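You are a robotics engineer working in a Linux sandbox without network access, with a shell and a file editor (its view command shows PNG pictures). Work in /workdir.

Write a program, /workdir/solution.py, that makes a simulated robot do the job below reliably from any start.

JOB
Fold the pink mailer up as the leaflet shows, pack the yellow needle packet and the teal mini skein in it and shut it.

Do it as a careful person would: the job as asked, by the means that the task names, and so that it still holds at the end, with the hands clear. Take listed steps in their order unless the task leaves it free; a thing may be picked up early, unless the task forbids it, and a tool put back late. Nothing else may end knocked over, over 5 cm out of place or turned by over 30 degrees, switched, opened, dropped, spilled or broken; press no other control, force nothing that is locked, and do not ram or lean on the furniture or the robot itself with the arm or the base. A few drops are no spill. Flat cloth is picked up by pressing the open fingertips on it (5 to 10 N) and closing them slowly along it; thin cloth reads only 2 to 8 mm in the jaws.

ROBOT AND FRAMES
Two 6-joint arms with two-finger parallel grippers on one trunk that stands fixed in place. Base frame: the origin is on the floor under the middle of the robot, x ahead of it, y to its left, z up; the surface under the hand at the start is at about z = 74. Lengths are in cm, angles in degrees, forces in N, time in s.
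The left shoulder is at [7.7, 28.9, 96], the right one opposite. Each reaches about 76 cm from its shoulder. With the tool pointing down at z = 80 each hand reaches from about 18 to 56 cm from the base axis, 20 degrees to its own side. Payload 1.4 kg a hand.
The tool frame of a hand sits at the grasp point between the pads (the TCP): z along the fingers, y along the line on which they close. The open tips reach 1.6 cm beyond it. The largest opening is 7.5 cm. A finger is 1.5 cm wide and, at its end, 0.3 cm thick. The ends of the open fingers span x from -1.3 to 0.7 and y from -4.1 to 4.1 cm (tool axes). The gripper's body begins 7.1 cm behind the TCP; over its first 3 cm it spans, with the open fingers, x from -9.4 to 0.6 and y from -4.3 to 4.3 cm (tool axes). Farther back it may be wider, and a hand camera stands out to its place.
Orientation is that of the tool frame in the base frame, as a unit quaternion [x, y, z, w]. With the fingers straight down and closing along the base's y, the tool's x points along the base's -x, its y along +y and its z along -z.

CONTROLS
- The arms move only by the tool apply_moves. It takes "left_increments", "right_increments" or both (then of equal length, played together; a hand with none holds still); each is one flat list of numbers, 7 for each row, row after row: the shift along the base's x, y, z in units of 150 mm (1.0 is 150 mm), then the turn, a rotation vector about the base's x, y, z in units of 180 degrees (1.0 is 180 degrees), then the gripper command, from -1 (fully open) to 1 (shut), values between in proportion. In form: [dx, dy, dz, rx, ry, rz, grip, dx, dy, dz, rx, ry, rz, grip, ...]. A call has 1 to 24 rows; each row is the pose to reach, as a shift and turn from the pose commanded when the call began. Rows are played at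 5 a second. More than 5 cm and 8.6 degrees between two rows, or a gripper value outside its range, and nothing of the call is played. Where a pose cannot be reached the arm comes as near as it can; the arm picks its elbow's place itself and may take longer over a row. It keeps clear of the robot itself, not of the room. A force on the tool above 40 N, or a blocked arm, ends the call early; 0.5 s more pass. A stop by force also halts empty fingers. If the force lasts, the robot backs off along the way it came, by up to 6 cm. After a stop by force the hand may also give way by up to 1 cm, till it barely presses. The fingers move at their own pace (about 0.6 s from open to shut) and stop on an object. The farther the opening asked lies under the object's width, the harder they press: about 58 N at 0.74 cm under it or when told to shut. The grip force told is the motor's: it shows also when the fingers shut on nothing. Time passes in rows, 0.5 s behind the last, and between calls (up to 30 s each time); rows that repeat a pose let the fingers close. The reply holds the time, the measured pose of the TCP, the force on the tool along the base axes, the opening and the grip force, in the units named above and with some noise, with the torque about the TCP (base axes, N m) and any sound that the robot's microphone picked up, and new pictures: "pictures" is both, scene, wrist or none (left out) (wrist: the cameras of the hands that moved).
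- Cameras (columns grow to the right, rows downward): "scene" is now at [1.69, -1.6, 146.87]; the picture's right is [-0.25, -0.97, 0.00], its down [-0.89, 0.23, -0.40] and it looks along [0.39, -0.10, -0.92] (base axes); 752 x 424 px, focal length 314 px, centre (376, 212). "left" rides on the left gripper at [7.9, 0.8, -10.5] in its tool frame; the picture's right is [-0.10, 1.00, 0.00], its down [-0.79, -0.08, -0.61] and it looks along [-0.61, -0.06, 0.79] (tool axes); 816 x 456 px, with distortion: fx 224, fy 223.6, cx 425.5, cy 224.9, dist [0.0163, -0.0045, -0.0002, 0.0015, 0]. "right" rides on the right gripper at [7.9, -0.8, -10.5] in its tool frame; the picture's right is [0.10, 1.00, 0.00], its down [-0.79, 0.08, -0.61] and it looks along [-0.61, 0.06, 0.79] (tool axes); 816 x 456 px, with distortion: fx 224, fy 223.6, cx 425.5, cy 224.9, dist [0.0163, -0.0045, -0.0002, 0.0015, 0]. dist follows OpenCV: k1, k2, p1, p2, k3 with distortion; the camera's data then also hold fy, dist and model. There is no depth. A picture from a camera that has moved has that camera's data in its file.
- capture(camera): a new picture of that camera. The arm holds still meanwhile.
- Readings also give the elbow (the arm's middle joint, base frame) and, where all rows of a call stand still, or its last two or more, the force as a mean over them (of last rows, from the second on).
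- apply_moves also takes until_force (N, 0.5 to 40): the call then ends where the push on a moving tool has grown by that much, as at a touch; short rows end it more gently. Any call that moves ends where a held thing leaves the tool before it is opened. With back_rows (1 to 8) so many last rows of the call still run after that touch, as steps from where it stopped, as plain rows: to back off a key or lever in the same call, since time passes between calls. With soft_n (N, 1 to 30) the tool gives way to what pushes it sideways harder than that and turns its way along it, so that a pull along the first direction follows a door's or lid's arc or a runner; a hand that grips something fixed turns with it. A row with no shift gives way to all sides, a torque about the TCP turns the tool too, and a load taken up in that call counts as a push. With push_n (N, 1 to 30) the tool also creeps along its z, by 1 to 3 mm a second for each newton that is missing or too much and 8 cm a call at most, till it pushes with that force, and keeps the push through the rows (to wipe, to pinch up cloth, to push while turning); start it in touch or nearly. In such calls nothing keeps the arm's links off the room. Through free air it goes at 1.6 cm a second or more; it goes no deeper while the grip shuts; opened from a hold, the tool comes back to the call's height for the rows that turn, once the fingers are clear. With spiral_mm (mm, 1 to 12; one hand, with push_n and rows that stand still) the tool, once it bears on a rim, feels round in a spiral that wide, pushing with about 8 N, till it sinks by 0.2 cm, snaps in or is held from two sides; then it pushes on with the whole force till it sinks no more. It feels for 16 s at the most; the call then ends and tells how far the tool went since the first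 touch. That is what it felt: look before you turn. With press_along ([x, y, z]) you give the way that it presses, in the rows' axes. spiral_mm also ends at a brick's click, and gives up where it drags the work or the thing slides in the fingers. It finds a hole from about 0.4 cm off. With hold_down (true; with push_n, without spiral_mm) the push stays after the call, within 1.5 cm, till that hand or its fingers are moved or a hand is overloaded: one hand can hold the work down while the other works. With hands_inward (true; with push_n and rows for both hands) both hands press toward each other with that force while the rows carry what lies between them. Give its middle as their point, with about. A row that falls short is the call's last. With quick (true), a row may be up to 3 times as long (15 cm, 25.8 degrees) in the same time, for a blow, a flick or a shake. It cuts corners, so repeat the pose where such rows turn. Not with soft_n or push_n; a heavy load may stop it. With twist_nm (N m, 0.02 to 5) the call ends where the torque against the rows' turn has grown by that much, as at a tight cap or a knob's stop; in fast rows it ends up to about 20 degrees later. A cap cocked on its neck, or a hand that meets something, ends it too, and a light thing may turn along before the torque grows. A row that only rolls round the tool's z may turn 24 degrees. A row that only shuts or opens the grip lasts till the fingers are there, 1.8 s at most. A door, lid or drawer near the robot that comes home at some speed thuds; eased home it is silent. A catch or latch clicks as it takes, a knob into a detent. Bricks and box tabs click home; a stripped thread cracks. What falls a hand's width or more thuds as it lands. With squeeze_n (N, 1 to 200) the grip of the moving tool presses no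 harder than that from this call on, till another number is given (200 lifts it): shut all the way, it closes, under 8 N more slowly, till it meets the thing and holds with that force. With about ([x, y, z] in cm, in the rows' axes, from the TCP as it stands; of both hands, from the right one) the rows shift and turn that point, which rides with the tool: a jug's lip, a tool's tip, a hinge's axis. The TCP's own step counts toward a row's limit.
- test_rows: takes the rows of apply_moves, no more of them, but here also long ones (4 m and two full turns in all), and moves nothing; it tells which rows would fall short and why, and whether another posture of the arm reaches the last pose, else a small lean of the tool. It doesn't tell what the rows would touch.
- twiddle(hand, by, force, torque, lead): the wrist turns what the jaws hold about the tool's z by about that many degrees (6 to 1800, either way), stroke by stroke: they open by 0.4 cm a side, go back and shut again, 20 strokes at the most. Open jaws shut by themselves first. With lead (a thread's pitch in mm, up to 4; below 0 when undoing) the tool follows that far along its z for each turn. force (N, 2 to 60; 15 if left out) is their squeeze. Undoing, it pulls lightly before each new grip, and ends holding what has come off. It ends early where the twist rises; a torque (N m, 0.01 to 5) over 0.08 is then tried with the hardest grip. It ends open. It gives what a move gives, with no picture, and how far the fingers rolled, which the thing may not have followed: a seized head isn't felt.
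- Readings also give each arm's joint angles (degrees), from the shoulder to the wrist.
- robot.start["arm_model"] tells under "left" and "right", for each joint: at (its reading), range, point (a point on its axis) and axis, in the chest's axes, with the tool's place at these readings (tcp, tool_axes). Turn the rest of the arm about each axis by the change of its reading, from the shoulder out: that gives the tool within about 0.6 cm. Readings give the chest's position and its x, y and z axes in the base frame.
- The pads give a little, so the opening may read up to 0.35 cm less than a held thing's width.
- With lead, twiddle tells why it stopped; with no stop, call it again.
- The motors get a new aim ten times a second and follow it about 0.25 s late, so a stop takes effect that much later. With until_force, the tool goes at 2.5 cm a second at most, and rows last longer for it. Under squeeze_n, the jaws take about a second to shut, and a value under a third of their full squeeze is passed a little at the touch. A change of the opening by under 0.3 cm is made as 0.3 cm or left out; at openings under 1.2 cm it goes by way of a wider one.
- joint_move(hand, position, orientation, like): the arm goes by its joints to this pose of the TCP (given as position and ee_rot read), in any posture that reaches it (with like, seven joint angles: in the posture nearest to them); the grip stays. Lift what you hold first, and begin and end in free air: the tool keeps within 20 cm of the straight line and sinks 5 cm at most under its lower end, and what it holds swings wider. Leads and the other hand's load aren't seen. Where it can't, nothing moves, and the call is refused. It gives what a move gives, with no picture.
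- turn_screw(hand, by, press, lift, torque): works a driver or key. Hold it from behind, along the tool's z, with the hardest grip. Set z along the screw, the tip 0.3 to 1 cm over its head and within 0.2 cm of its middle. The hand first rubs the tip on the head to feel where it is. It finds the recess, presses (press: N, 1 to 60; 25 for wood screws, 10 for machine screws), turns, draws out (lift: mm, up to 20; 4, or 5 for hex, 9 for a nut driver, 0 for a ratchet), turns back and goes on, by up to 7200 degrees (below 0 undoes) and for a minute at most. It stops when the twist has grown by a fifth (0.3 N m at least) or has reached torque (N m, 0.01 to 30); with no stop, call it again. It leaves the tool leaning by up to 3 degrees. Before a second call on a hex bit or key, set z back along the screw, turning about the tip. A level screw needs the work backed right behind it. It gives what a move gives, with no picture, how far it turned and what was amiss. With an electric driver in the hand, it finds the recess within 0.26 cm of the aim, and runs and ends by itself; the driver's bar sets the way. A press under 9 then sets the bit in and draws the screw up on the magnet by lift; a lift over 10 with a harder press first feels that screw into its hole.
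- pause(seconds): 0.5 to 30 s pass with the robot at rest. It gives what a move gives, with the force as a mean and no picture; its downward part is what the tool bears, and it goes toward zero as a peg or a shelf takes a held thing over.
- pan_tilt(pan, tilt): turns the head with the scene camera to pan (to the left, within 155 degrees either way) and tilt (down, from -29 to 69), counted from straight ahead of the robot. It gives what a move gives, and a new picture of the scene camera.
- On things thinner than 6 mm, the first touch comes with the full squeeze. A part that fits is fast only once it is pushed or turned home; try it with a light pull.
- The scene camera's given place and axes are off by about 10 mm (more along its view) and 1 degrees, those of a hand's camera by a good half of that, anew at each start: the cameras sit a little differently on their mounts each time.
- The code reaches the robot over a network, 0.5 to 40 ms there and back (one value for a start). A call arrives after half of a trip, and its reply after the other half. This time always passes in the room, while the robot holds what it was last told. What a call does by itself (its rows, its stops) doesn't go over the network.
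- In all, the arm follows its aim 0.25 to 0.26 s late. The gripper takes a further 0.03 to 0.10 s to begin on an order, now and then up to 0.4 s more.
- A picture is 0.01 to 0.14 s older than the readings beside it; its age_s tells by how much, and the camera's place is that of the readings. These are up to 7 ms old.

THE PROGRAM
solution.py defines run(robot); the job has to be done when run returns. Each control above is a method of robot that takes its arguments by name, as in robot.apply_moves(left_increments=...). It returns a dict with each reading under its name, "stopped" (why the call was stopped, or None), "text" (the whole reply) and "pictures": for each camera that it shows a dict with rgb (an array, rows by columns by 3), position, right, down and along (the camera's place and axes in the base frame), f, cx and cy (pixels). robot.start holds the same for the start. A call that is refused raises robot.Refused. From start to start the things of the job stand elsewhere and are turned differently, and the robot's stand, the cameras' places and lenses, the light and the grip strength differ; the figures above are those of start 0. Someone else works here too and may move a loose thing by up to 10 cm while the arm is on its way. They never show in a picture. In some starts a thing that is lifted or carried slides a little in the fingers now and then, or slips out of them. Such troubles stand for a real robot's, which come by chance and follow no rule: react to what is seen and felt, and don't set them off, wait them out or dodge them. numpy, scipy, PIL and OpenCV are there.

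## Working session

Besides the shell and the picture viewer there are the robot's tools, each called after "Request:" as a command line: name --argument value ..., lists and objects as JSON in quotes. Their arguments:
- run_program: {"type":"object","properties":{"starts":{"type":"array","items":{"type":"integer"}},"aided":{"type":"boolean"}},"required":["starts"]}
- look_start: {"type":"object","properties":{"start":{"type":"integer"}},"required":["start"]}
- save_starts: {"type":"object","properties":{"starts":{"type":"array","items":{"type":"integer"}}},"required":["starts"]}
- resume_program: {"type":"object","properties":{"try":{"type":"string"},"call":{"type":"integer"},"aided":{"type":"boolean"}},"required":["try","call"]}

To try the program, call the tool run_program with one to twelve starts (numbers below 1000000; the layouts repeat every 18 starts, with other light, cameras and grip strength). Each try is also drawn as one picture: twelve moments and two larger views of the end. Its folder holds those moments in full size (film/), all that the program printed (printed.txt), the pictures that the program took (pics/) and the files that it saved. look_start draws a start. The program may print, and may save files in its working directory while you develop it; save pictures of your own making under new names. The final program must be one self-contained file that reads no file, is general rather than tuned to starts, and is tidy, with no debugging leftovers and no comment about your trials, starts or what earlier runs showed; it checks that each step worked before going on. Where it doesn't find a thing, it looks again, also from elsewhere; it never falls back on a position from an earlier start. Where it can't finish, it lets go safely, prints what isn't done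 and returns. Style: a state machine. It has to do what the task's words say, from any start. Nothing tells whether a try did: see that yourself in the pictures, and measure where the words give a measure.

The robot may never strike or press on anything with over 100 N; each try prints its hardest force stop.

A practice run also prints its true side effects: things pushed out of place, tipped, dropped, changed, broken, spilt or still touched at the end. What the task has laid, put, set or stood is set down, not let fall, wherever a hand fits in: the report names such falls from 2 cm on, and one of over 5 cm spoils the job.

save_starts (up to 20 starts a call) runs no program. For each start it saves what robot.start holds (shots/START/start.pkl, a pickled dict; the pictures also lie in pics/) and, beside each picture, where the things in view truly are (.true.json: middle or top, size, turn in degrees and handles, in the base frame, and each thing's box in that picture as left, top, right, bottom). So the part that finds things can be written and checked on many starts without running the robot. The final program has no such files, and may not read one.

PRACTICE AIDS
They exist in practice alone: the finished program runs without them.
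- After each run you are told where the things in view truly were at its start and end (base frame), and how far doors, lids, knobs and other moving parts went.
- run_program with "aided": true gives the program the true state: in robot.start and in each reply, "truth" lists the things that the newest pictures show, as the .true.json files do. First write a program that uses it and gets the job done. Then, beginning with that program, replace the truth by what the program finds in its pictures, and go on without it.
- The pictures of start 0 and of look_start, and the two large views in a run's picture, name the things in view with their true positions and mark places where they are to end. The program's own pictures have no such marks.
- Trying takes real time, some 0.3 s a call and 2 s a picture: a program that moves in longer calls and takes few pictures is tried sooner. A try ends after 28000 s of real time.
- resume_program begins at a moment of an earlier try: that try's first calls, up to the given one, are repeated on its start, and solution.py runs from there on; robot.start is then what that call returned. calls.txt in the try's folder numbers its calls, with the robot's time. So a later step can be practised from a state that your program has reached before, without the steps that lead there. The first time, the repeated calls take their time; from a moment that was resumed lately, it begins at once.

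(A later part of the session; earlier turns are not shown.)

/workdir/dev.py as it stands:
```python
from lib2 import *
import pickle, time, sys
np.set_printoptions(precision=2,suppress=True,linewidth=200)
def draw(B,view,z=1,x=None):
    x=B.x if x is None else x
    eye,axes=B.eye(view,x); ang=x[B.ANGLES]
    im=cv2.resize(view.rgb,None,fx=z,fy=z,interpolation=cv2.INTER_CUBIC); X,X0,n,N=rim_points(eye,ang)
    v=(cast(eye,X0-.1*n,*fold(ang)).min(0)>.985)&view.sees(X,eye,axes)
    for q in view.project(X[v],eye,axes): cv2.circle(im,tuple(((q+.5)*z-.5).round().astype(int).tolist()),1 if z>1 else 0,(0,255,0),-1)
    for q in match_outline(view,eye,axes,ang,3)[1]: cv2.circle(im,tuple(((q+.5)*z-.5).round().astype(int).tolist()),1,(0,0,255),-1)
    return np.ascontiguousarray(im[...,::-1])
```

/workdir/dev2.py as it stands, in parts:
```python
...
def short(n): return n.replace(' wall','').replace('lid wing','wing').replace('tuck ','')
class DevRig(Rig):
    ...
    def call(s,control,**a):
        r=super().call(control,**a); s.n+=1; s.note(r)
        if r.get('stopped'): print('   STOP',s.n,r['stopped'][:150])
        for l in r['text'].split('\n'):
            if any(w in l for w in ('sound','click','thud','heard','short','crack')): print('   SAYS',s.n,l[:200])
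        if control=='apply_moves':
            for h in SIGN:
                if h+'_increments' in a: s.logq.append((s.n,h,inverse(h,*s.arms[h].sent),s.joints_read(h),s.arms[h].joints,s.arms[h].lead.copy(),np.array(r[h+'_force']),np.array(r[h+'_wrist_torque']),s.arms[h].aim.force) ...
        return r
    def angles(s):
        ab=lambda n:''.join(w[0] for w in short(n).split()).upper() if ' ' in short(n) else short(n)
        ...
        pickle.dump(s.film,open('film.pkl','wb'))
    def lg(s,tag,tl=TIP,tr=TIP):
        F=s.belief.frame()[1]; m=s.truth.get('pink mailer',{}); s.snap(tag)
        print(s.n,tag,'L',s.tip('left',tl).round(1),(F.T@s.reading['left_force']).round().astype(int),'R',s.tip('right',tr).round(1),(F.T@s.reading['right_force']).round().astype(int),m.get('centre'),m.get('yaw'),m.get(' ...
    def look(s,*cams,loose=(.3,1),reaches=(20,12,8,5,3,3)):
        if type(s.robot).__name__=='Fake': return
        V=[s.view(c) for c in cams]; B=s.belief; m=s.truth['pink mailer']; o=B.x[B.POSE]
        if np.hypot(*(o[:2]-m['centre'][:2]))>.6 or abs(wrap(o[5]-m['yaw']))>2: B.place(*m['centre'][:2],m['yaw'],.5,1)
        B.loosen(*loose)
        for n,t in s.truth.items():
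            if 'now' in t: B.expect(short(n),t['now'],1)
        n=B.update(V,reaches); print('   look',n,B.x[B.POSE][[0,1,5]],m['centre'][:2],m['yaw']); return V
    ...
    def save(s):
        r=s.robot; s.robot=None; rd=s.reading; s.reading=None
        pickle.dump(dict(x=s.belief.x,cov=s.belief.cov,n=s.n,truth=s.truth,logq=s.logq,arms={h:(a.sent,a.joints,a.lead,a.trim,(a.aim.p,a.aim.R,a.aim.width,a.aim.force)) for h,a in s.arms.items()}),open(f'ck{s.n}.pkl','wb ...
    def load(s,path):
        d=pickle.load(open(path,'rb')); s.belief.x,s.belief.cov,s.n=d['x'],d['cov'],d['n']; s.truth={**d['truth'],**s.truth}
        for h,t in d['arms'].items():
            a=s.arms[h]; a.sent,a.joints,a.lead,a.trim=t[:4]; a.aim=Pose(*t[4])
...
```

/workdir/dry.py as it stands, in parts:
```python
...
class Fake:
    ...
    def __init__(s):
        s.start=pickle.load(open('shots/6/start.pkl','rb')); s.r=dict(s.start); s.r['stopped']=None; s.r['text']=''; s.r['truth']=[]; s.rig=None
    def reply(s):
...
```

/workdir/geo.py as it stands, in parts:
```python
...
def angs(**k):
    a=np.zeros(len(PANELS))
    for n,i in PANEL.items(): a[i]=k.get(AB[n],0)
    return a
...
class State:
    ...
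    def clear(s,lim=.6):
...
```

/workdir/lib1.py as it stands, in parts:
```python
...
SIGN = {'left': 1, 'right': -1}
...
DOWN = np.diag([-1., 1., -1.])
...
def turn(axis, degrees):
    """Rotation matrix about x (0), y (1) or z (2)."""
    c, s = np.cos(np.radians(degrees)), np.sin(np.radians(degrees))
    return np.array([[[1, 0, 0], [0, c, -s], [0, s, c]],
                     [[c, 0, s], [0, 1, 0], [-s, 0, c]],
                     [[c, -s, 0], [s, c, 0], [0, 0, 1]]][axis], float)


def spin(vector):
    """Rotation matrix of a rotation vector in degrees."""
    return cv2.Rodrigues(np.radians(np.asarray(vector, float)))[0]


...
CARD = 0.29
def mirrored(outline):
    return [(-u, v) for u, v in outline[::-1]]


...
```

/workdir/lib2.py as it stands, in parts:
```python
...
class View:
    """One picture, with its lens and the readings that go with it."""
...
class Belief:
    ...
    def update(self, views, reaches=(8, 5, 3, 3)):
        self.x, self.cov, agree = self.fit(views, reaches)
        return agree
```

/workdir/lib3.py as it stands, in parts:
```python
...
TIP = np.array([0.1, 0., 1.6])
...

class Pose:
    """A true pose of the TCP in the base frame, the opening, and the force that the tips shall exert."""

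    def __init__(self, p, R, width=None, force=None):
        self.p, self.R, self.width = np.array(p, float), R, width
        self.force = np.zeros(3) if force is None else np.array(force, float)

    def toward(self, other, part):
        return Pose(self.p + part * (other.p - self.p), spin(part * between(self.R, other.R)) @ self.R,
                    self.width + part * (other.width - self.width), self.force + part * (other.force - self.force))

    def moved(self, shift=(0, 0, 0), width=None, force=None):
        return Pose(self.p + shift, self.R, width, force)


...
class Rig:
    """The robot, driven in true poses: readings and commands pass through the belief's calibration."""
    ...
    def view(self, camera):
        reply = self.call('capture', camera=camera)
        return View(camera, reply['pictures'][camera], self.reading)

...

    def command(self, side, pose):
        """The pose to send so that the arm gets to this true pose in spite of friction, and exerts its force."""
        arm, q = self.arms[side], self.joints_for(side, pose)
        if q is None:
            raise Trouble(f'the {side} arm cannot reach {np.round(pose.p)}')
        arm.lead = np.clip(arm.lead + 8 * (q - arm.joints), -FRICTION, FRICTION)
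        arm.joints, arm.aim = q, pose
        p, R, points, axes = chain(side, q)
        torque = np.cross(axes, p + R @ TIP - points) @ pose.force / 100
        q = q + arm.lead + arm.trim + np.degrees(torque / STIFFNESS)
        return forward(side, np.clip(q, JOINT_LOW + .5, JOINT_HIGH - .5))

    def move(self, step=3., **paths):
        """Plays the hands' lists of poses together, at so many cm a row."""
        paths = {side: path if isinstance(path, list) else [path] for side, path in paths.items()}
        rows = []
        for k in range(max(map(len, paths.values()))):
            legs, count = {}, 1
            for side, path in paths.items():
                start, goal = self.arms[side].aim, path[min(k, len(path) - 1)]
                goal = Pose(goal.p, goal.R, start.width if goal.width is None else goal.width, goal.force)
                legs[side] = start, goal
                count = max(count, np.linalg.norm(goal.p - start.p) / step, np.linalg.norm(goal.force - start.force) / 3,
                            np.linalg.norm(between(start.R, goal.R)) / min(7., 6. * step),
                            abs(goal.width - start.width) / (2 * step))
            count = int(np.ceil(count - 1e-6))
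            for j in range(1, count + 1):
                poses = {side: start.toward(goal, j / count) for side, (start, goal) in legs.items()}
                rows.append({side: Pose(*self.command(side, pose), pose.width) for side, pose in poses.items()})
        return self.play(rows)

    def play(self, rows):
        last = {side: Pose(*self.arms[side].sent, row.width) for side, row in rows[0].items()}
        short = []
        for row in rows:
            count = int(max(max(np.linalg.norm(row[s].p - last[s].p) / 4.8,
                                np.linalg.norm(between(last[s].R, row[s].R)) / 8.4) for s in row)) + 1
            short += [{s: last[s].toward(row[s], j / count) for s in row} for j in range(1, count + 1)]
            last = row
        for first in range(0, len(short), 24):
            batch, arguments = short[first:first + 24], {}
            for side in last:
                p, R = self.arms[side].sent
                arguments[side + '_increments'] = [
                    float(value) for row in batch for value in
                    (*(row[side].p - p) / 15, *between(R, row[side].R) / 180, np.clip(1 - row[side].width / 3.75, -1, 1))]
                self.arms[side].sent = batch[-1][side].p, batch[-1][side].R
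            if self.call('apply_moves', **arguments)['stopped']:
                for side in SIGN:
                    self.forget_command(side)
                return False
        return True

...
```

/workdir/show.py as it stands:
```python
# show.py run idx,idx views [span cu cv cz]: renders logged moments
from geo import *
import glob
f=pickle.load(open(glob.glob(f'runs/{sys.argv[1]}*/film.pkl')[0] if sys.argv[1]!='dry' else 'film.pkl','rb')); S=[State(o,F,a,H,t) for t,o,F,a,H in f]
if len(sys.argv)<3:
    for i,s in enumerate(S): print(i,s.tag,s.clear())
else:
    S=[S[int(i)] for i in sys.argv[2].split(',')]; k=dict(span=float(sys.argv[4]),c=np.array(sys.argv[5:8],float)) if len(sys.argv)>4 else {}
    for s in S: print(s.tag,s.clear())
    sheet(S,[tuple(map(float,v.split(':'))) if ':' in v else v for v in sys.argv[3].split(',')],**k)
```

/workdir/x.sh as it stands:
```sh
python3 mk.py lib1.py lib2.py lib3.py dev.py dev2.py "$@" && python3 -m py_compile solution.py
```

```bash
cd /workdir
python3 - <<'EOF'
s=open('lib3.py').read()
s=s.replace("def move(self, step=3., **paths):","def move(self, step=3., squeeze=None, **paths):")
s=s.replace("return self.play(rows)","return self.play(rows, squeeze)").replace("def play(self, rows):","def play(self, rows, squeeze):")
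s=s.replace("batch, arguments = short[first:first + 24], {}","batch, arguments = short[first:first + 24], {'squeeze_n': squeeze} if squeeze else {}")
s=s.replace("""class Pose:""",'''def attitude(yaw=0., inward=0., ahead=0.):
    """The right hand's orientation in the mailer frame: turned about itself (0: camera to the front,
    90: camera outward), then with the tips leaning inward, then with the tips leaning toward the lid."""
    return turn(0, ahead) @ turn(1, inward) @ turn(2, 90 + yaw) @ DOWN


def fingertip(finger, width):
    """The end of the right hand's inner (1) or outer (-1) finger, in the tool frame."""
    return TIP + [0, finger * (width / 2 + .15), 0]


class Pose:''',1)
s=s.replace("""    def command(self, side, pose):""",'''    def on(self, side, point, R, width=None, force=(0, 0, 0), tip=TIP):
        """The pose that puts a hand's tip on a point of the mailer frame; for the left hand all is mirrored."""
        origin, frame = self.belief.frame()
        frame = frame * [-SIGN[side], 1, 1]
        return Pose(origin + frame @ (point - R @ tip), frame @ R * [1, -SIGN[side], 1], width, frame @ force)

    def command(self, side, pose):''',1)
open('lib3.py','w').write(s)
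s=open('dry.py').read()
s=s[:s.index('def lg(')]+'''def lg(s,tag,*a,ang=None,**k):
    if worst: print(tag,worst); worst.clear()
    import geo; o,F=s.belief.frame(); s.dryang.update(ang or {})
    st=geo.State(o,F,geo.angs(**s.dryang),{h:(a.aim.p,a.aim.R,a.aim.width) for h,a in s.arms.items()},tag); print(len(s.film),tag,st.clear())
    s.film.append((tag,o,F,st.ang,st.hands)); pickle.dump(s.film,open('film.pkl','wb'))
S.DevRig.lg=lg; S.DevRig.dryang={}
S.View=lambda *a:type("V",(),{})()
S.Rig.view=lambda s,c:S.View()
S.run(f); print('dry done',worst)
'''
s=s.replace("return r\n","return r\n",1).replace("s.r['truth']=[]; s.rig=None","s.r['truth']=[]; s.rig=None; s.start['truth']=[]")
open('dry.py','w').write(s)
s=open('dev2.py').read()
s=s.replace("def lg(s,tag,tl=TIP,tr=TIP):","def lg(s,tag,tl=TIP,tr=TIP,ang=None):")
open('dev2.py','w').write(s)
EOF
cat > p1.py <<'EOF'
A=np.array
def pinch_lift(g,h,crease,away,length,R0,finger,angles,squeeze=14,press=24,behind=.9):
    crease,away=A([*crease,0.]),A([*away,0.]); anchor=crease-behind*away+[0,0,.2]; axis=np.cross(away,[0,0,1])
    def P(th,w=None,f=0,z=0):
        d=A([behind+length*np.cos(np.radians(th)),length*np.sin(np.radians(th))-CARD]); span=np.linalg.norm(d)-.15 if w is None else w
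        return g.on(h,anchor+[0,0,z],spin(axis*np.degrees(np.arctan2(d[1],d[0])))@R0,w or 3,(0,0,-f),fingertip(finger,span))
    g.move(**{h:P(0,7.5,z=3)}); g.lg('over')
    g.move(step=.5,**{h:[P(0,7.5,z=.5),P(0,7.5,8)]})
    g.move(squeeze=squeeze,**{h:P(0,f=press)}); g.lg('pinched')
    for th in angles:
        g.move(step=.4,**{h:P(th,f=press)}); g.lg(f'th{th} w{g.reading[h+"_grip_width"]:.2f}')
    p=g.arms[h].aim; g.move(squeeze=200,**{h:p.moved(width=7.5)}); g.move(**{h:p.moved((0,0,4),7.5)}); g.lg('open')
def hold(g,h,u,v,R,w=7.5,f=22):
    g.move(**{h:g.on(h,(u,v,3),R,w)}); g.move(step=.7,**{h:g.on(h,(u,v,.2),R,w,(0,0,-f))})
def back_arc(g,h,a,u,R,r=13,f=2.3,off=0):
    c,s=np.cos(np.radians(a)),np.sin(np.radians(a)); return g.on(h,(u,5.9+r*c+off*s,r*s-off*c),R,0,(0,-f*s,f*c))
EOF
cat > e17.py <<'EOF'
def run(robot):
    g=DevRig(robot); g.load('/workdir/runs/020_start6/ck45.pkl'); h='right'
    g.move(left=g.on('left',(20,0,12),attitude(0,15),7.5),right=g.on(h,(12,14,8),attitude(0,0,20),7.5)); g.view('scene')
    pinch_lift(g,h,(8.2,19.2),(1,0),5.48,attitude(0,0,20),1,(5,10,15,20,30,40))
    R=turn(2,-15)@attitude(0,52)
    g.move(right=[g.on(h,(18,18,7),attitude(0,20,15),0),g.on(h,(16,18.5,2),R,0)]); g.save()
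    hold(g,'left',-1,3,attitude(0,10))
    g.move(step=.7,right=g.on(h,(15.5,18.5,.5),R,0)); g.lg('before',ang=dict(RW=20))
    g.move(step=.7,right=g.on(h,(10.5,18.5,.6),R,0,(-2,0,0))); g.lg('under',ang=dict(RW=45))
    for a in (20,40,60,80,100):
        g.move(step=1.5,right=[back_arc(g,h,x,10.5,R) for x in (a-10,a)]); g.lg(f'a{a}',ang=dict(back=a-8,lid=12,RW=25))
    g.call('pause',seconds=5);  g.lg('5s')
    g.move(step=1.5,right=[back_arc(g,h,x,11,R,f=0) for x in (80,60,45)]+[back_arc(g,h,45,18,R,f=0)]); g.lg('back',ang=dict(back=50,lid=3))
    g.save()
EOF
sh x.sh p1.py e17.py; python3 dry.py
```

```text
0 over 
1 pinched r.f+/lid:0.3 r.f+/RW:-0.3 r.f+/table:-0.1 r.f-/RW:-0.3 r.f-/table:-0.2
2 th5 w3.00 r.f+/lid:0.3 r.f+/RW:-0.2 r.f+/table:0.1 r.f-/RW:-0.1
3 th10 w3.00 r.f+/lid:0.3 r.f+/RW:-0.0 r.f-/RW:0.2
4 th15 w3.00 r.f+/lid:0.4 r.f+/RW:0.0 r.f-/RW:0.4
5 th20 w3.00 r.f+/lid:0.4 r.f+/RW:0.0
6 th30 w3.00 r.f+/lid:0.4 r.f+/RW:0.2
th40 w3.00 {'right': (array([51.68, -9.49, 77.16]), array([ 34.82,  81.19,  24.07,  74.59, 128.52,  27.67]))}
7 th40 w3.00 r.f+/lid:0.4 r.f+/RW:0.3 r.q:[34, 82, 23, 75, 127, 29]
UNREACHABLE right [51.68 -9.49 81.16]
open {'right': (array([51.68, -9.49, 81.16]), None)}
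8 open r.q:[34, 83, 17, 81, 127, 29]
9 before l.f+/base:-0.3 l.f+/table:-0.5 l.f-/base:0.5
10 under l.f+/base:-0.3 l.f+/table:-0.5 l.f-/base:0.5 r.f+/RW:0.3
11 a20 l.f+/base:-0.3 l.f+/table:-0.5 l.f-/base:0.5 r.f+/RW:-0.7 r.f-/RW:-0.4
12 a40 l.f+/base:-0.3 l.f+/table:-0.5 l.f-/base:0.5 r.f+/RW:-0.7 r.f-/RW:-0.4
13 a60 l.f+/base:-0.3 l.f+/back:-0.8 l.f+/lid:-1.0 l.f+/table:-0.5 l.f-/base:0.5 l.f-/back:0.3 l.f-/lid:-0.9 l.body/lid:-1.2 r.f+/RW:-0.6 r.f-/RW:-0.2
14 a80 l.f+/base:-0.3 l.f+/back:-1.1 l.f+/lid:-1.0 l.f+/table:-0.5 l.f-/base:0.5 l.f-/back:-0.9 l.f-/lid:-1.1 l.body/lid:-1.7 l.motor/lid:-1.9 l.motor/flap:-1.4 l.link/lid:0.4 l.link/flap:-1.5 l.swaym/lid:-2.2 l.swaym/flap:-2.4 l.pitchm/flap:-0.7 r.f+/RW:-0.1 r.f-/RW:0.0
15 a100 l.f+/base:-0.3 l.f+/back:-1.0 l.f+/lid:-0.9 l.f+/table:-0.5 l.f-/base:0.5 l.f-/back:-0.9 l.f-/lid:-1.0 l.body/back:0.5 l.body/lid:-1.7 l.motor/lid:-0.0 l.rod/lid:-0.7 l.swaym/lid:-0.4 l.swaym/flap:-0.4 r.f+/RW:-0.0 r.f-/RW:-0.1
16 5s l.f+/base:-0.3 l.f+/back:-1.0 l.f+/lid:-0.9 l.f+/table:-0.5 l.f-/base:0.5 l.f-/back:-0.9 l.f-/lid:-1.0 l.body/back:0.5 l.body/lid:-1.7 l.motor/lid:-0.0 l.rod/lid:-0.7 l.swaym/lid:-0.4 l.swaym/flap:-0.4 r.f+/RW:-0.0 r.f-/RW:-0.1
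17 back l.f+/base:-0.3 l.f+/back:-0.6 l.f+/lid:-1.0 l.f+/table:-0.5 l.f-/base:0.5 l.f-/back:0.5 l.f-/lid:-0.4 l.body/lid:-0.5
dry done {}
```

```bash
cd /workdir; sed -i "s/(8.2,19.2),(1,0),5.48,attitude(0,0,20),1,(5,10,15,20,30,40)/(8.2,19),(1,0),5.48,attitude(0,0,28),1,(5,10,15,20,27,35)/; s/hold(g,'left',-1,3,attitude(0,10))/g.move(left=g.on('left',(5,0,8),attitude(75,15,22),0)); hold(g,'left',0,-.5,attitude(75,15,22),0)/" e17.py; sh x.sh p1.py e17.py; python3 dry.py | cut -c1-250; python3 show.py dry 7,10,13,15 right,20:25 50 0 5 8 >/dev/null
```

```text
0 over 
1 pinched r.f+/lid:0.3 r.f+/RW:-0.3 r.f+/table:-0.1 r.f-/RW:-0.3 r.f-/table:-0.3
2 th5 w3.00 r.f+/lid:0.3 r.f+/RW:-0.2 r.f+/table:0.0 r.f-/RW:-0.2
3 th10 w3.00 r.f+/lid:0.3 r.f+/RW:-0.1 r.f-/RW:0.1
4 th15 w3.00 r.f+/lid:0.3 r.f+/RW:-0.0 r.f-/RW:0.4
5 th20 w3.00 r.f+/lid:0.3 r.f+/RW:0.0
6 th27 w3.00 r.f+/lid:0.4 r.f+/RW:0.1
7 th35 w3.00 r.f+/lid:0.4 r.f+/RW:0.2
8 open 
9 before l.f+/base:-0.1 l.f+/table:0.0 l.f-/base:-0.2 l.f-/table:-0.1
10 under l.f+/base:-0.1 l.f+/table:0.0 l.f-/base:-0.2 l.f-/table:-0.1 r.f+/RW:0.3
11 a20 l.f+/base:-0.1 l.f+/table:0.0 l.f-/base:-0.2 l.f-/table:-0.1 r.f+/RW:-0.7 r.f-/RW:-0.4
12 a40 l.f+/base:-0.1 l.f+/table:0.0 l.f-/base:-0.2 l.f-/table:-0.1 r.f+/RW:-0.7 r.f-/RW:-0.4
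13 a60 l.f+/base:-0.1 l.f+/table:0.0 l.f-/base:-0.2 l.f-/table:-0.1 r.f+/RW:-0.6 r.f-/RW:-0.2
14 a80 l.f+/base:-0.1 l.f+/table:0.0 l.f-/base:-0.2 l.f-/table:-0.1 r.f+/RW:-0.1 r.f-/RW:0.0
15 a100 l.f+/base:-0.1 l.f+/table:0.0 l.f-/base:-0.2 l.f-/table:-0.1 r.f+/RW:-0.0 r.f-/RW:-0.1 l.body/r.f-:3.2
16 5s l.f+/base:-0.1 l.f+/table:0.0 l.f-/base:-0.2 l.f-/table:-0.1 r.f+/RW:-0.0 r.f-/RW:-0.1 l.body/r.f-:3.2
17 back l.f+/base:-0.1 l.f+/table:0.0 l.f-/base:-0.2 l.f-/table:-0.1
dry done {}
```

View /workdir/v/a.png

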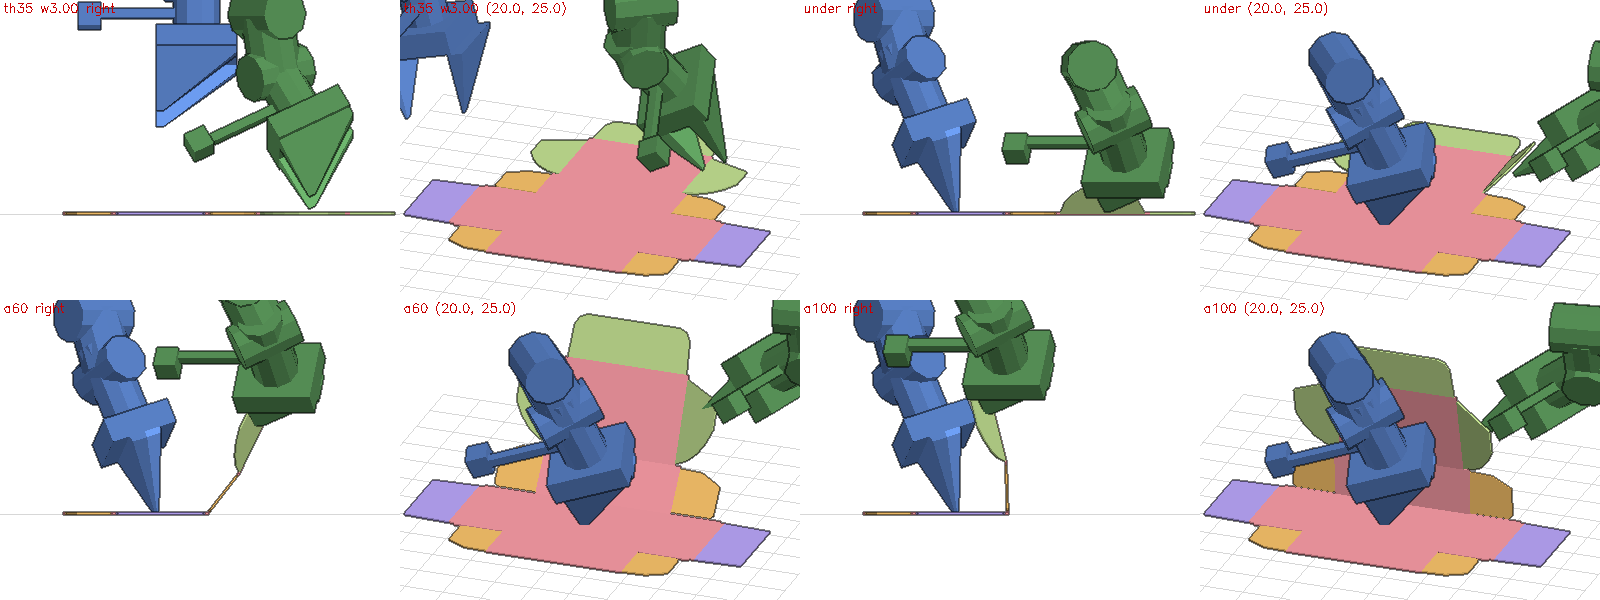

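Request:
resume_program --try "020_start6" --call 45 --aided true

```text
start 6: the program ran to its end; ended at 100 s after 26 calls; force stops 0; side effects: kit box is still touched; picture: runs/021_start6/film.png
truly, at the start (base frame, cm): pink mailer middle [42.3, -0.2, 74.1], turned -72.0 degrees; yellow needle packet middle [32.3, -41.0, 74.8], turned -42.0 degrees; pink mailer inside top [42.7, -0.1, 74.3], turned -72.0 degrees; teal mini skein middle [47.6, 26.1, 75.7], turned -33.0 degrees; pink mailer left front ear middle [30.3, 8.1, 74.1], turned to -0.0 degrees (shut 90.0, open 0.0); pink mailer right front ear middle [37.4, -14.0, 74.1], turned to -0.0 degrees (shut 90.0, open 0.0); pink mailer left outer wall middle [38.5, 11.7, 74.1], turned to -0.0 degrees (shut 90.0, open 0.0); pink mailer left wall top middle [37.4, 15.0, 74.1], turned to 0.0 degrees (shut 90.0, open 0.0); pink mailer left inner wall middle [36.4, 18.3, 74.1], turned to 0.0 degrees (shut 90.0, open 0.0); pink mailer front wall middle [33.8, -3.0, 74.1], turned to 0.0 degrees (shut 90.0, open 0.0); pink mailer right outer wall middle [46.2, -12.1, 74.1], turned to -0.0 degrees (shut 90.0, open 0.0); pink mailer right wall top middle [47.3, -15.4, 74.1], turned to 0.0 degrees (shut 90.0, open 0.0); pink mailer right inner wall middle [48.3, -18.7, 74.1], turned to 0.0 degrees (shut 90.0, open 0.0); pink mailer left back ear middle [47.3, 13.6, 74.1], turned to 0.0 degrees (shut 90.0, open 0.0); pink mailer back wall middle [51.0, 2.6, 74.1], turned to -0.0 degrees (shut 90.0, open 0.0); pink mailer right back ear middle [54.4, -8.5, 74.1], turned to 0.0 degrees (shut 90.0, open 0.0)
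truly, at the end (base frame, cm): pink mailer middle [33.7, 0.1, 74.1], turned -89.0 degrees; yellow needle packet middle [32.3, -41.0, 74.8], turned -42.0 degrees; pink mailer inside top [34.1, 0.1, 74.3], turned -89.0 degrees; teal mini skein middle [47.6, 26.1, 75.7], turned -33.0 degrees; pink mailer front wall middle [24.7, -0.1, 74.2], turned to 0.1 degrees (shut 90.0, open 0.0); pink mailer left outer wall middle [33.4, 12.6, 74.2], turned to 0.1 degrees (shut 90.0, open 0.0); pink mailer back wall middle [42.8, 0.3, 74.2], turned to 0.3 degrees (shut 90.0, open 0.0); pink mailer left front ear middle [24.5, 11.5, 74.2], turned to 0.1 degrees (shut 90.0, open 0.0); pink mailer right back ear middle [42.9, -11.4, 74.2], turned to 0.2 degrees (shut 90.0, open 0.0); pink mailer right lid wing middle [51.9, -9.9, 75.1], turned to 22.2 degrees (shut 90.0, open 0.0); pink mailer right outer wall middle [34.0, -12.4, 74.2], turned to 0.1 degrees (shut 90.0, open 0.0); pink mailer left wall top middle [33.4, 16.1, 74.2], turned to 0.3 degrees (shut 90.0, open 0.0); pink mailer right front ear middle [25.0, -11.7, 74.2], turned to 0.1 degrees (shut 90.0, open 0.0); pink mailer left back ear middle [42.4, 11.9, 74.2], turned to 0.1 degrees (shut 90.0, open 0.0); pink mailer right inner wall middle [34.1, -19.3, 74.2], turned to -0.0 degrees (shut 90.0, open 0.0); pink mailer right wall top middle [34.0, -15.9, 74.2], turned to 0.3 degrees (shut 90.0, open 0.0)
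truly, parts that move: pink mailer left front ear turns from 90 (shut) to 0 (open) degrees: -0 at the start, -0 to 0.1 on the way, 0.1 at the end; pink mailer right front ear turns from 90 (shut) to 0 (open) degrees: -0 at the start, -0 to 0.1 on the way, 0.1 at the end; pink mailer left outer wall turns from 90 (shut) to 0 (open) degrees: -0 at the start, -0 to 0.1 on the way, 0.1 at the end; pink mailer left wall top turns from 90 (shut) to 0 (open) degrees: 0 at the start, 0 to 0.3 on the way, 0.3 at the end; pink mailer left inner wall turns from 90 (shut) to 0 (open) degrees: 0 at the start, 0 to 0 on the way, -0 at the end; pink mailer front wall turns from 90 (shut) to 0 (open) degrees: 0 at the start, 0 to 0.1 on the way, 0.1 at the end; pink mailer right outer wall turns from 90 (shut) to 0 (open) degrees: -0 at the start, -0 to 0.1 on the way, 0.1 at the end; pink mailer right wall top turns from 90 (shut) to 0 (open) degrees: 0 at the start, 0 to 0.3 on the way, 0.3 at the end
48 over L [-20.1   0.1  12.2] [0 1 0] R [11.3 18.5  2.8] [ 0 -2  1] [33.2, 0.0, 74.2] -91.0 0 
50 pinched L [-20.1   0.1  12.2] [0 1 0] R [11.  17.9 -0.5] [ 3 -1 28] [33.3, -0.2, 74.2] -91.0 0 
51 th5 w5.83 L [-20.1   0.1  12.2] [ 0  1 -1] R [10.9 17.9 -0.2] [ 4 -2 26] [33.3, -0.2, 74.2] -91.0 0 RW=4
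52 th10 w5.77 L [-20.1   0.1  12.2] [ 0  1 -1] R [10.8 18.   0.1] [ 4 -1 26] [33.3, -0.2, 74.2] -91.0 0 RW=9
53 th15 w5.74 L [-20.1   0.1  12.2] [ 0  1 -1] R [10.7 18.1  0.3] [ 3 -1 27] [33.3, -0.2, 74.2] -91.0 0 RW=14
54 th20 w5.74 L [-20.1   0.1  12.2] [0 0 0] R [10.6 18.3  0.6] [ 4 -1 24] [33.3, -0.2, 74.2] -91.0 0 RW=18
55 th27 w5.67 L [-20.1   0.1  12.2] [1 1 0] R [10.4 18.3  0.9] [ 3 -1 26] [33.3, -0.2, 74.2] -91.0 0 RW=26
56 th35 w5.18 L [-20.1   0.1  12.2] [ 0  1 -1] R [10.3 18.5  1.3] [ 4  0 22] [33.3, -0.2, 74.2] -91.0 0 RW=32
58 open L [-20.1   0.1  12.2] [ 0 -1 -1] R [10.1 19.3  5.9] [ 0  0 -1] [33.4, -0.1, 74.2] -91.0 0 RW=11
saved 59
63 before L [-1.7 -2.  -0.3] [-2 -7 34] R [15.6 18.5  0.6] [ 1 -1  1] [33.4, -0.1, 74.1] -91.0 0 RW=11
64 under L [-1.8 -1.9 -0.3] [ 0 -6 32] R [10.5 18.2  0.4] [ 5  1 -1] [33.6, 0.1, 74.1] -89.0 0 RW=27
65 a20 L [-1.8 -1.8 -0.3] [-1 -6 32] R [10.5 17.7  4.1] [ 0  2 -3] [33.7, 0.1, 74.1] -89.0 0 back=10 lid=2 RW=39
66 a40 L [-1.8 -1.8 -0.3] [-3 -6 31] R [10.4 15.4  8.3] [0 2 0] [33.7, 0.1, 74.1] -89.0 0 RW=22
67 a60 L [-1.8 -1.8 -0.3] [-1 -6 31] R [10.4 11.8 11.2] [1 2 1] [33.7, 0.1, 74.1] -89.0 0 RW=22
68 a80 L [-1.8 -1.8 -0.3] [-2 -6 32] R [10.4  7.4 12.7] [0 2 0] [33.7, 0.1, 74.1] -89.0 0 RW=22
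69 a100 L [-1.8 -1.8 -0.3] [-2 -6 31] R [10.5  2.8 12.7] [0 2 0] [33.7, 0.1, 74.1] -89.0 0 RW=22
70 5s L [-1.8 -1.8 -0.3] [-2 -4 31] R [10.5  2.8 12.6] [0 1 0] [33.7, 0.1, 74.1] -89.0 0 RW=22
71 back L [-1.8 -1.8 -0.3] [-2 -6 32] R [18.2 15.3  9.2] [ 0 -1  1] [33.7, 0.1, 74.1] -89.0 0 RW=22
saved 71
```

```bash
cd /workdir; python3 - <<'EOF'
s=open('p1.py').read()
s=s.replace("g.move(**{h:g.on(h,(u,v,3),R,w)}); g.move(step=.7,**{h:g.on(h,(u,v,.2),R,w,(0,0,-f))})","g.move(**{h:g.on(h,(u,v,3),R,w)}); g.move(step=.7,**{h:[g.on(h,(u,v,.15),R,w),g.on(h,(u,v,.1),R,w,(0,0,-f))]})")
s=s.replace("[P(0,7.5,z=.5),P(0,7.5,8)]","[P(0,7.5),P(0,7.5,8)]")
s=s[:s.index('def back_arc')]+'''LOW=fingertip(-1,7.5)
def back_arc(g,h,a,u,r=13,f=2.3,off=0):
    c,s=np.cos(np.radians(a)),np.sin(np.radians(a)); return g.on(h,(u,5.9+r*c+off*s,r*s-off*c),attitude(0,66,a/2),7.5,(0,-f*s,f*c),LOW)
'''
open('p1.py','w').write(s)
EOF
cat > e18.py <<'EOF'
def run(robot):
    g=DevRig(robot); g.load('/workdir/runs/021_start6/ck59.pkl'); h='right'
    R=attitude(0,66)
    g.move(right=[g.on(h,(18,18.5,4),R,7.5,tip=LOW)],left=g.on('left',(5,0,8),attitude(75,15,22),0)); g.view('scene')
    hold(g,'left',0,-1,attitude(75,15,22),0,18)
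    g.move(step=1,right=g.on(h,(15.5,18.5,.5),R,tip=LOW)); g.lg('before',tr=LOW,ang=dict(RW=11))
    g.move(step=.7,right=g.on(h,(11.2,18.5,.5),R,tip=LOW)); g.lg('under',tr=LOW,ang=dict(RW=16))
    for a in (20,40,60,80,95):
        g.move(step=1.5,right=[back_arc(g,h,x,11) for x in (a-10,a)]); g.lg(f'a{a}',tr=LOW,ang=dict(back=a-8,lid=12,RW=25))
    g.call('pause',seconds=5);  g.lg('5s',tr=LOW)
    g.move(step=1.5,right=[back_arc(g,h,x,11,f=0) for x in (80,60,42)]+[back_arc(g,h,42,18,f=0)]); g.lg('back',tr=LOW,ang=dict(back=50,lid=3))
    g.save()
EOF
sh x.sh p1.py e18.py; python3 dry.py | cut -c1-250
```

```text
0 before l.f+/base:-0.3 l.f+/table:-0.1 l.f-/base:-0.3 l.f-/table:-0.2
1 under l.f+/base:-0.3 l.f+/table:-0.1 l.f-/base:-0.3 l.f-/table:-0.2 r.f-/RW:-0.2
2 a20 l.f+/base:-0.3 l.f+/table:-0.1 l.f-/base:-0.3 l.f-/table:-0.2 r.f-/RW:0.4
3 a40 l.f+/base:-0.3 l.f+/table:-0.1 l.f-/base:-0.3 l.f-/table:-0.2 r.f-/RW:0.3
4 a60 l.f+/base:-0.3 l.f+/table:-0.1 l.f-/base:-0.3 l.f-/table:-0.2 r.f-/RW:0.2
5 a80 l.f+/base:-0.3 l.f+/table:-0.1 l.f-/base:-0.3 l.f-/table:-0.2 r.f-/RW:0.2
6 a95 l.f+/base:-0.3 l.f+/table:-0.1 l.f-/base:-0.3 l.f-/table:-0.2 r.f-/RW:0.1 l.body/r.f+:3.1
7 5s l.f+/base:-0.3 l.f+/table:-0.1 l.f-/base:-0.3 l.f-/table:-0.2 r.f-/RW:0.1 l.body/r.f+:3.1
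8 back l.f+/base:-0.3 l.f+/table:-0.1 l.f-/base:-0.3 l.f-/table:-0.2
dry done {}
```

Request:
resume_program --try "021_start6" --call 59 --aided true

```text
start 6: the program ran to its end; ended at 100 s after 13 calls; force stops 0; side effects: kit box is still touched; picture: runs/022_start6/film.png
truly, at the start (base frame, cm): pink mailer middle [42.3, -0.2, 74.1], turned -72.0 degrees; yellow needle packet middle [32.3, -41.0, 74.8], turned -42.0 degrees; pink mailer inside top [42.7, -0.1, 74.3], turned -72.0 degrees; teal mini skein middle [47.6, 26.1, 75.7], turned -33.0 degrees; pink mailer left front ear middle [30.3, 8.1, 74.1], turned to -0.0 degrees (shut 90.0, open 0.0); pink mailer right front ear middle [37.4, -14.0, 74.1], turned to -0.0 degrees (shut 90.0, open 0.0); pink mailer left outer wall middle [38.5, 11.7, 74.1], turned to -0.0 degrees (shut 90.0, open 0.0); pink mailer left wall top middle [37.4, 15.0, 74.1], turned to 0.0 degrees (shut 90.0, open 0.0); pink mailer left inner wall middle [36.4, 18.3, 74.1], turned to 0.0 degrees (shut 90.0, open 0.0); pink mailer front wall middle [33.8, -3.0, 74.1], turned to 0.0 degrees (shut 90.0, open 0.0); pink mailer right outer wall middle [46.2, -12.1, 74.1], turned to -0.0 degrees (shut 90.0, open 0.0); pink mailer right wall top middle [47.3, -15.4, 74.1], turned to 0.0 degrees (shut 90.0, open 0.0); pink mailer right inner wall middle [48.3, -18.7, 74.1], turned to 0.0 degrees (shut 90.0, open 0.0); pink mailer left back ear middle [47.3, 13.6, 74.1], turned to 0.0 degrees (shut 90.0, open 0.0); pink mailer back wall middle [51.0, 2.6, 74.1], turned to -0.0 degrees (shut 90.0, open 0.0); pink mailer right back ear middle [54.4, -8.5, 74.1], turned to 0.0 degrees (shut 90.0, open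 0.0)
truly, at the end (base frame, cm): pink mailer middle [33.4, -0.1, 74.1], turned -91.0 degrees; yellow needle packet middle [32.3, -41.0, 74.8], turned -42.0 degrees; pink mailer inside top [33.8, -0.1, 74.3], turned -91.0 degrees; teal mini skein middle [47.6, 26.1, 75.7], turned -33.0 degrees; pink mailer front wall middle [24.4, 0.1, 74.2], turned to 0.1 degrees (shut 90.0, open 0.0); pink mailer right lid wing middle [47.3, -10.7, 83.1], turned to 13.8 degrees (shut 90.0, open 0.0); pink mailer back wall middle [41.5, -0.2, 76.4], turned to 44.7 degrees (shut 90.0, open 0.0); pink mailer left outer wall middle [33.6, 12.4, 74.2], turned to 0.1 degrees (shut 90.0, open 0.0); pink mailer left front ear middle [24.6, 11.7, 74.2], turned to 0.1 degrees (shut 90.0, open 0.0); pink mailer right outer wall middle [33.2, -12.6, 74.1], turned to 0.0 degrees (shut 90.0, open 0.0); pink mailer right back ear middle [41.3, -11.8, 76.3], turned to 0.2 degrees (shut 90.0, open 0.0); pink mailer right front ear middle [24.3, -11.6, 74.2], turned to 0.1 degrees (shut 90.0, open 0.0); pink mailer left back ear middle [41.6, 11.4, 76.3], turned to 0.1 degrees (shut 90.0, open 0.0); pink mailer left wall top middle [33.6, 15.9, 74.2], turned to 0.3 degrees (shut 90.0, open 0.0); pink mailer right wall top middle [33.2, -16.0, 74.2], turned to 0.3 degrees (shut 90.0, open 0.0); pink mailer lid middle [47.8, -0.2, 82.7], turned to 0.8 degrees (shut 90.0, open 0.0)
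truly, parts that move: pink mailer left front ear turns from 90 (shut) to 0 (open) degrees: -0 at the start, -0 to 0.1 on the way, 0.1 at the end; pink mailer right front ear turns from 90 (shut) to 0 (open) degrees: -0 at the start, -0 to 0.1 on the way, 0.1 at the end; pink mailer left outer wall turns from 90 (shut) to 0 (open) degrees: -0 at the start, -0 to 0.1 on the way, 0.1 at the end; pink mailer left wall top turns from 90 (shut) to 0 (open) degrees: 0 at the start, 0 to 0.3 on the way, 0.3 at the end; pink mailer left inner wall turns from 90 (shut) to 0 (open) degrees: 0 at the start, 0 to 0 on the way, -0 at the end; pink mailer front wall turns from 90 (shut) to 0 (open) degrees: 0 at the start, 0 to 0.1 on the way, 0.1 at the end; pink mailer right outer wall turns from 90 (shut) to 0 (open) degrees: -0 at the start, -0 to -0 on the way, 0 at the end; pink mailer right wall top turns from 90 (shut) to 0 (open) degrees: 0 at the start, 0 to 0.3 on the way, 0.3 at the end
64 before L [-0.6 -1.5 -0.1] [-1 -6 28] R [15.6 18.3  0.5] [0 0 0] [33.4, -0.1, 74.1] -91.0 0 RW=11
65 under L [-0.6 -1.5 -0.1] [-1 -6 28] R [11.2 18.2  0.3] [ 1  2 -1] [33.4, -0.1, 74.1] -91.0 0 RW=14
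66 a20 L [-0.6 -1.5 -0.1] [ 0 -6 29] R [10.9 17.5  4.3] [ 1  2 -3] [33.4, -0.1, 74.1] -91.0 0 back=13 lid=5 RW=27
67 a40 L [-0.6 -1.5 -0.1] [-1 -7 29] R [11.1 15.4  8.1] [ 1  2 -3] [33.4, -0.1, 74.1] -91.0 0 back=32 lid=7 RW=28
68 a60 L [-0.6 -1.5 -0.1] [-2 -5 29] R [11.2 11.9 10.9] [ 2  3 -2] [33.4, -0.1, 74.1] -91.0 0 back=53 lid=7 RW=30
69 a80 L [-0.6 -1.5 -0.1] [-2 -5 28] R [11.2  7.8 12.2] [ 1  3 -3] [33.4, -0.1, 74.1] -91.0 0 back=74 lid=6 RW=30
70 a95 L [-0.6 -1.5 -0.1] [-1 -5 29] R [11.3  4.5 12.4] [ 1  2 -1] [33.4, -0.1, 74.1] -91.0 0 back=90 lid=6 RW=28
71 5s L [-0.6 -1.5 -0.1] [-1 -5 29] R [11.2  4.5 12.5] [ 2  3 -1] [33.4, -0.1, 74.1] -91.0 0 back=90 lid=6 RW=28
72 back L [-0.6 -1.5 -0.1] [-1 -5 28] R [18.1 15.8  8.6] [-1 -3  1] [33.4, -0.1, 74.1] -91.0 0 back=45 lid=1 RW=14
saved 72
```

```bash
cd /workdir; cat >> p1.py <<'EOF'
def ear_pose(h,g,end,phi,hand=None,w=0,out=0,f=0,gam=36,u=11.3,r=3.4,yaw=-90):
    R=attitude(yaw,gam,end*((phi if hand is None else hand)-90)); c,s=np.cos(np.radians(phi)),np.sin(np.radians(phi))
    return g.on(h,A([u,end*(5.9+r*c),.15+r*s])-out*R[:,2],R,w,(0,0,-f))
EOF
cat > e19.py <<'EOF'
def run(robot):
    g=DevRig(robot); g.load('/workdir/runs/022_start6/ck72.pkl'); h='right'
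    R=attitude(75,15,22)
    g.move(left=[g.on('left',(0,-1,.3),R,0),g.on('left',(2,-2,8),R,0),g.on('left',(24,0,14),attitude(20,20),7.5)],right=g.on(h,(24,12,12),attitude(0,45,10),5))
    g.move(right=ear_pose(h,g,1,45,68,5,8)); g.lg('far',ang=dict(back=45,RW=14)); g.look('right','left')
    g.move(step=1,right=ear_pose(h,g,1,45,68,5)); g.lg('around')
    g.move(right=ear_pose(h,g,1,55,68,0)); g.lg('shut',ang=dict(back=60))
    for a in (68,90,110,125,135,142):
        g.move(step=1,right=ear_pose(h,g,1,a,f=3)); g.lg(f'a{a} {g.reading["right_grip_width"]} {g.reading["right_wrist_torque"]}',ang=dict(back=a))
    g.call('pause',seconds=15);  g.lg('15s')
    g.move(step=1,right=[ear_pose(h,g,1,a) for a in (120,100,82)]); g.lg('back',ang=dict(back=82))
    g.move(right=[ear_pose(h,g,1,82,w=4),ear_pose(h,g,1,82,w=4,out=8)]); g.view('scene'); g.lg('free')
    g.save()
EOF
sh x.sh p1.py e19.py; python3 dry.py | cut -c1-250
```

```text
0 far 
1 around 
2 shut r.f+/RBE:-0.2 r.f-/RBE:-0.4
3 a68 0.0 [-0.03, 0.02, 0.0] r.f+/RBE:-0.1 r.f-/RBE:-0.1
4 a90 0.0 [-0.03, 0.02, 0.0] r.f+/RBE:-0.1 r.f-/RBE:-0.1
5 a110 0.0 [-0.03, 0.02, 0.0] r.f+/RBE:-0.1 r.f-/RBE:-0.1
6 a125 0.0 [-0.03, 0.02, 0.0] r.f+/RBE:-0.1 r.f-/RBE:-0.1
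7 a135 0.0 [-0.03, 0.02, 0.0] r.f+/RBE:-0.1 r.f-/RBE:-0.1 r.body/RI:0.2 r.body/table:0.1
a142 0.0 [-0.03, 0.02, 0.0] {'right': (array([ 35.13, -12.47,  77.  ]), array([ 14.39,  55.51, 160.3 , -94.34,  67.67,  97.53]))}
8 a142 0.0 [-0.03, 0.02, 0.0] r.f+/RBE:-0.1 r.f-/RBE:-0.1 r.f-/RI:0.5 r.body/RI:-0.3 r.body/table:-0.6 r.link/platform:2.4 r.pitchm/platform:1.5 r.q:[12, 54, 160, -91, 64, 99]
9 15s r.f+/RBE:-0.1 r.f-/RBE:-0.1 r.f-/RI:0.5 r.body/RI:-0.3 r.body/table:-0.6 r.link/platform:2.4 r.pitchm/platform:1.5 r.q:[12, 54, 160, -91, 64, 99]
back {'right': (array([ 35.46, -12.47,  77.29]), array([ 13.66,  47.82, 159.52, -80.91,  66.25,  98.34]))}
10 back r.f+/RBE:-0.1 r.f-/RBE:-0.1
11 free 
dry done {}
```

```bash
cd /workdir; sed -i 's/gam=36,u=11.3,r=3.4/gam=30,u=12.2,r=3.5/' p1.py; python3 - <<'EOF'
s=open('e19.py').read()
s=s.replace("    for a in (68,","    g.move(right=ear_pose(h,g,1,72)); g.belief.x[36]=40; g.move(step=1,right=ear_pose(h,g,1,72)); g.lg('dragged',ang=dict(back=72))\n    for a in (")
open('e19.py','w').write(s)
EOF
sh x.sh p1.py e19.py; python3 dry.py | cut -c1-250;  python3 show.py dry 1,8 right,back 40 8 5 8 >/dev/null
```

```text
0 far 
1 around 
2 shut r.f+/RBE:-0.1 r.f-/RBE:-0.4
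3 dragged r.f+/RBE:-0.1 r.f-/RBE:-0.1
4 a90 0.0 [-0.03, 0.02, 0.0] r.f+/RBE:-0.1 r.f-/RBE:-0.1
5 a110 0.0 [-0.03, 0.02, 0.0] r.f+/RBE:-0.1 r.f-/RBE:-0.1
6 a125 0.0 [-0.03, 0.02, 0.0] r.f+/RBE:-0.1 r.f-/RBE:-0.1
7 a135 0.0 [-0.03, 0.02, 0.0] r.f+/RBE:-0.1 r.f-/RBE:-0.1
8 a142 0.0 [-0.03, 0.02, 0.0] r.f+/RBE:-0.1 r.f-/RBE:-0.1 r.body/RI:0.4 r.body/table:0.2
9 15s r.f+/RBE:-0.1 r.f-/RBE:-0.1 r.body/RI:0.4 r.body/table:0.2
10 back r.f+/RBE:-0.1 r.f-/RBE:-0.1
11 free 
dry done {}
```

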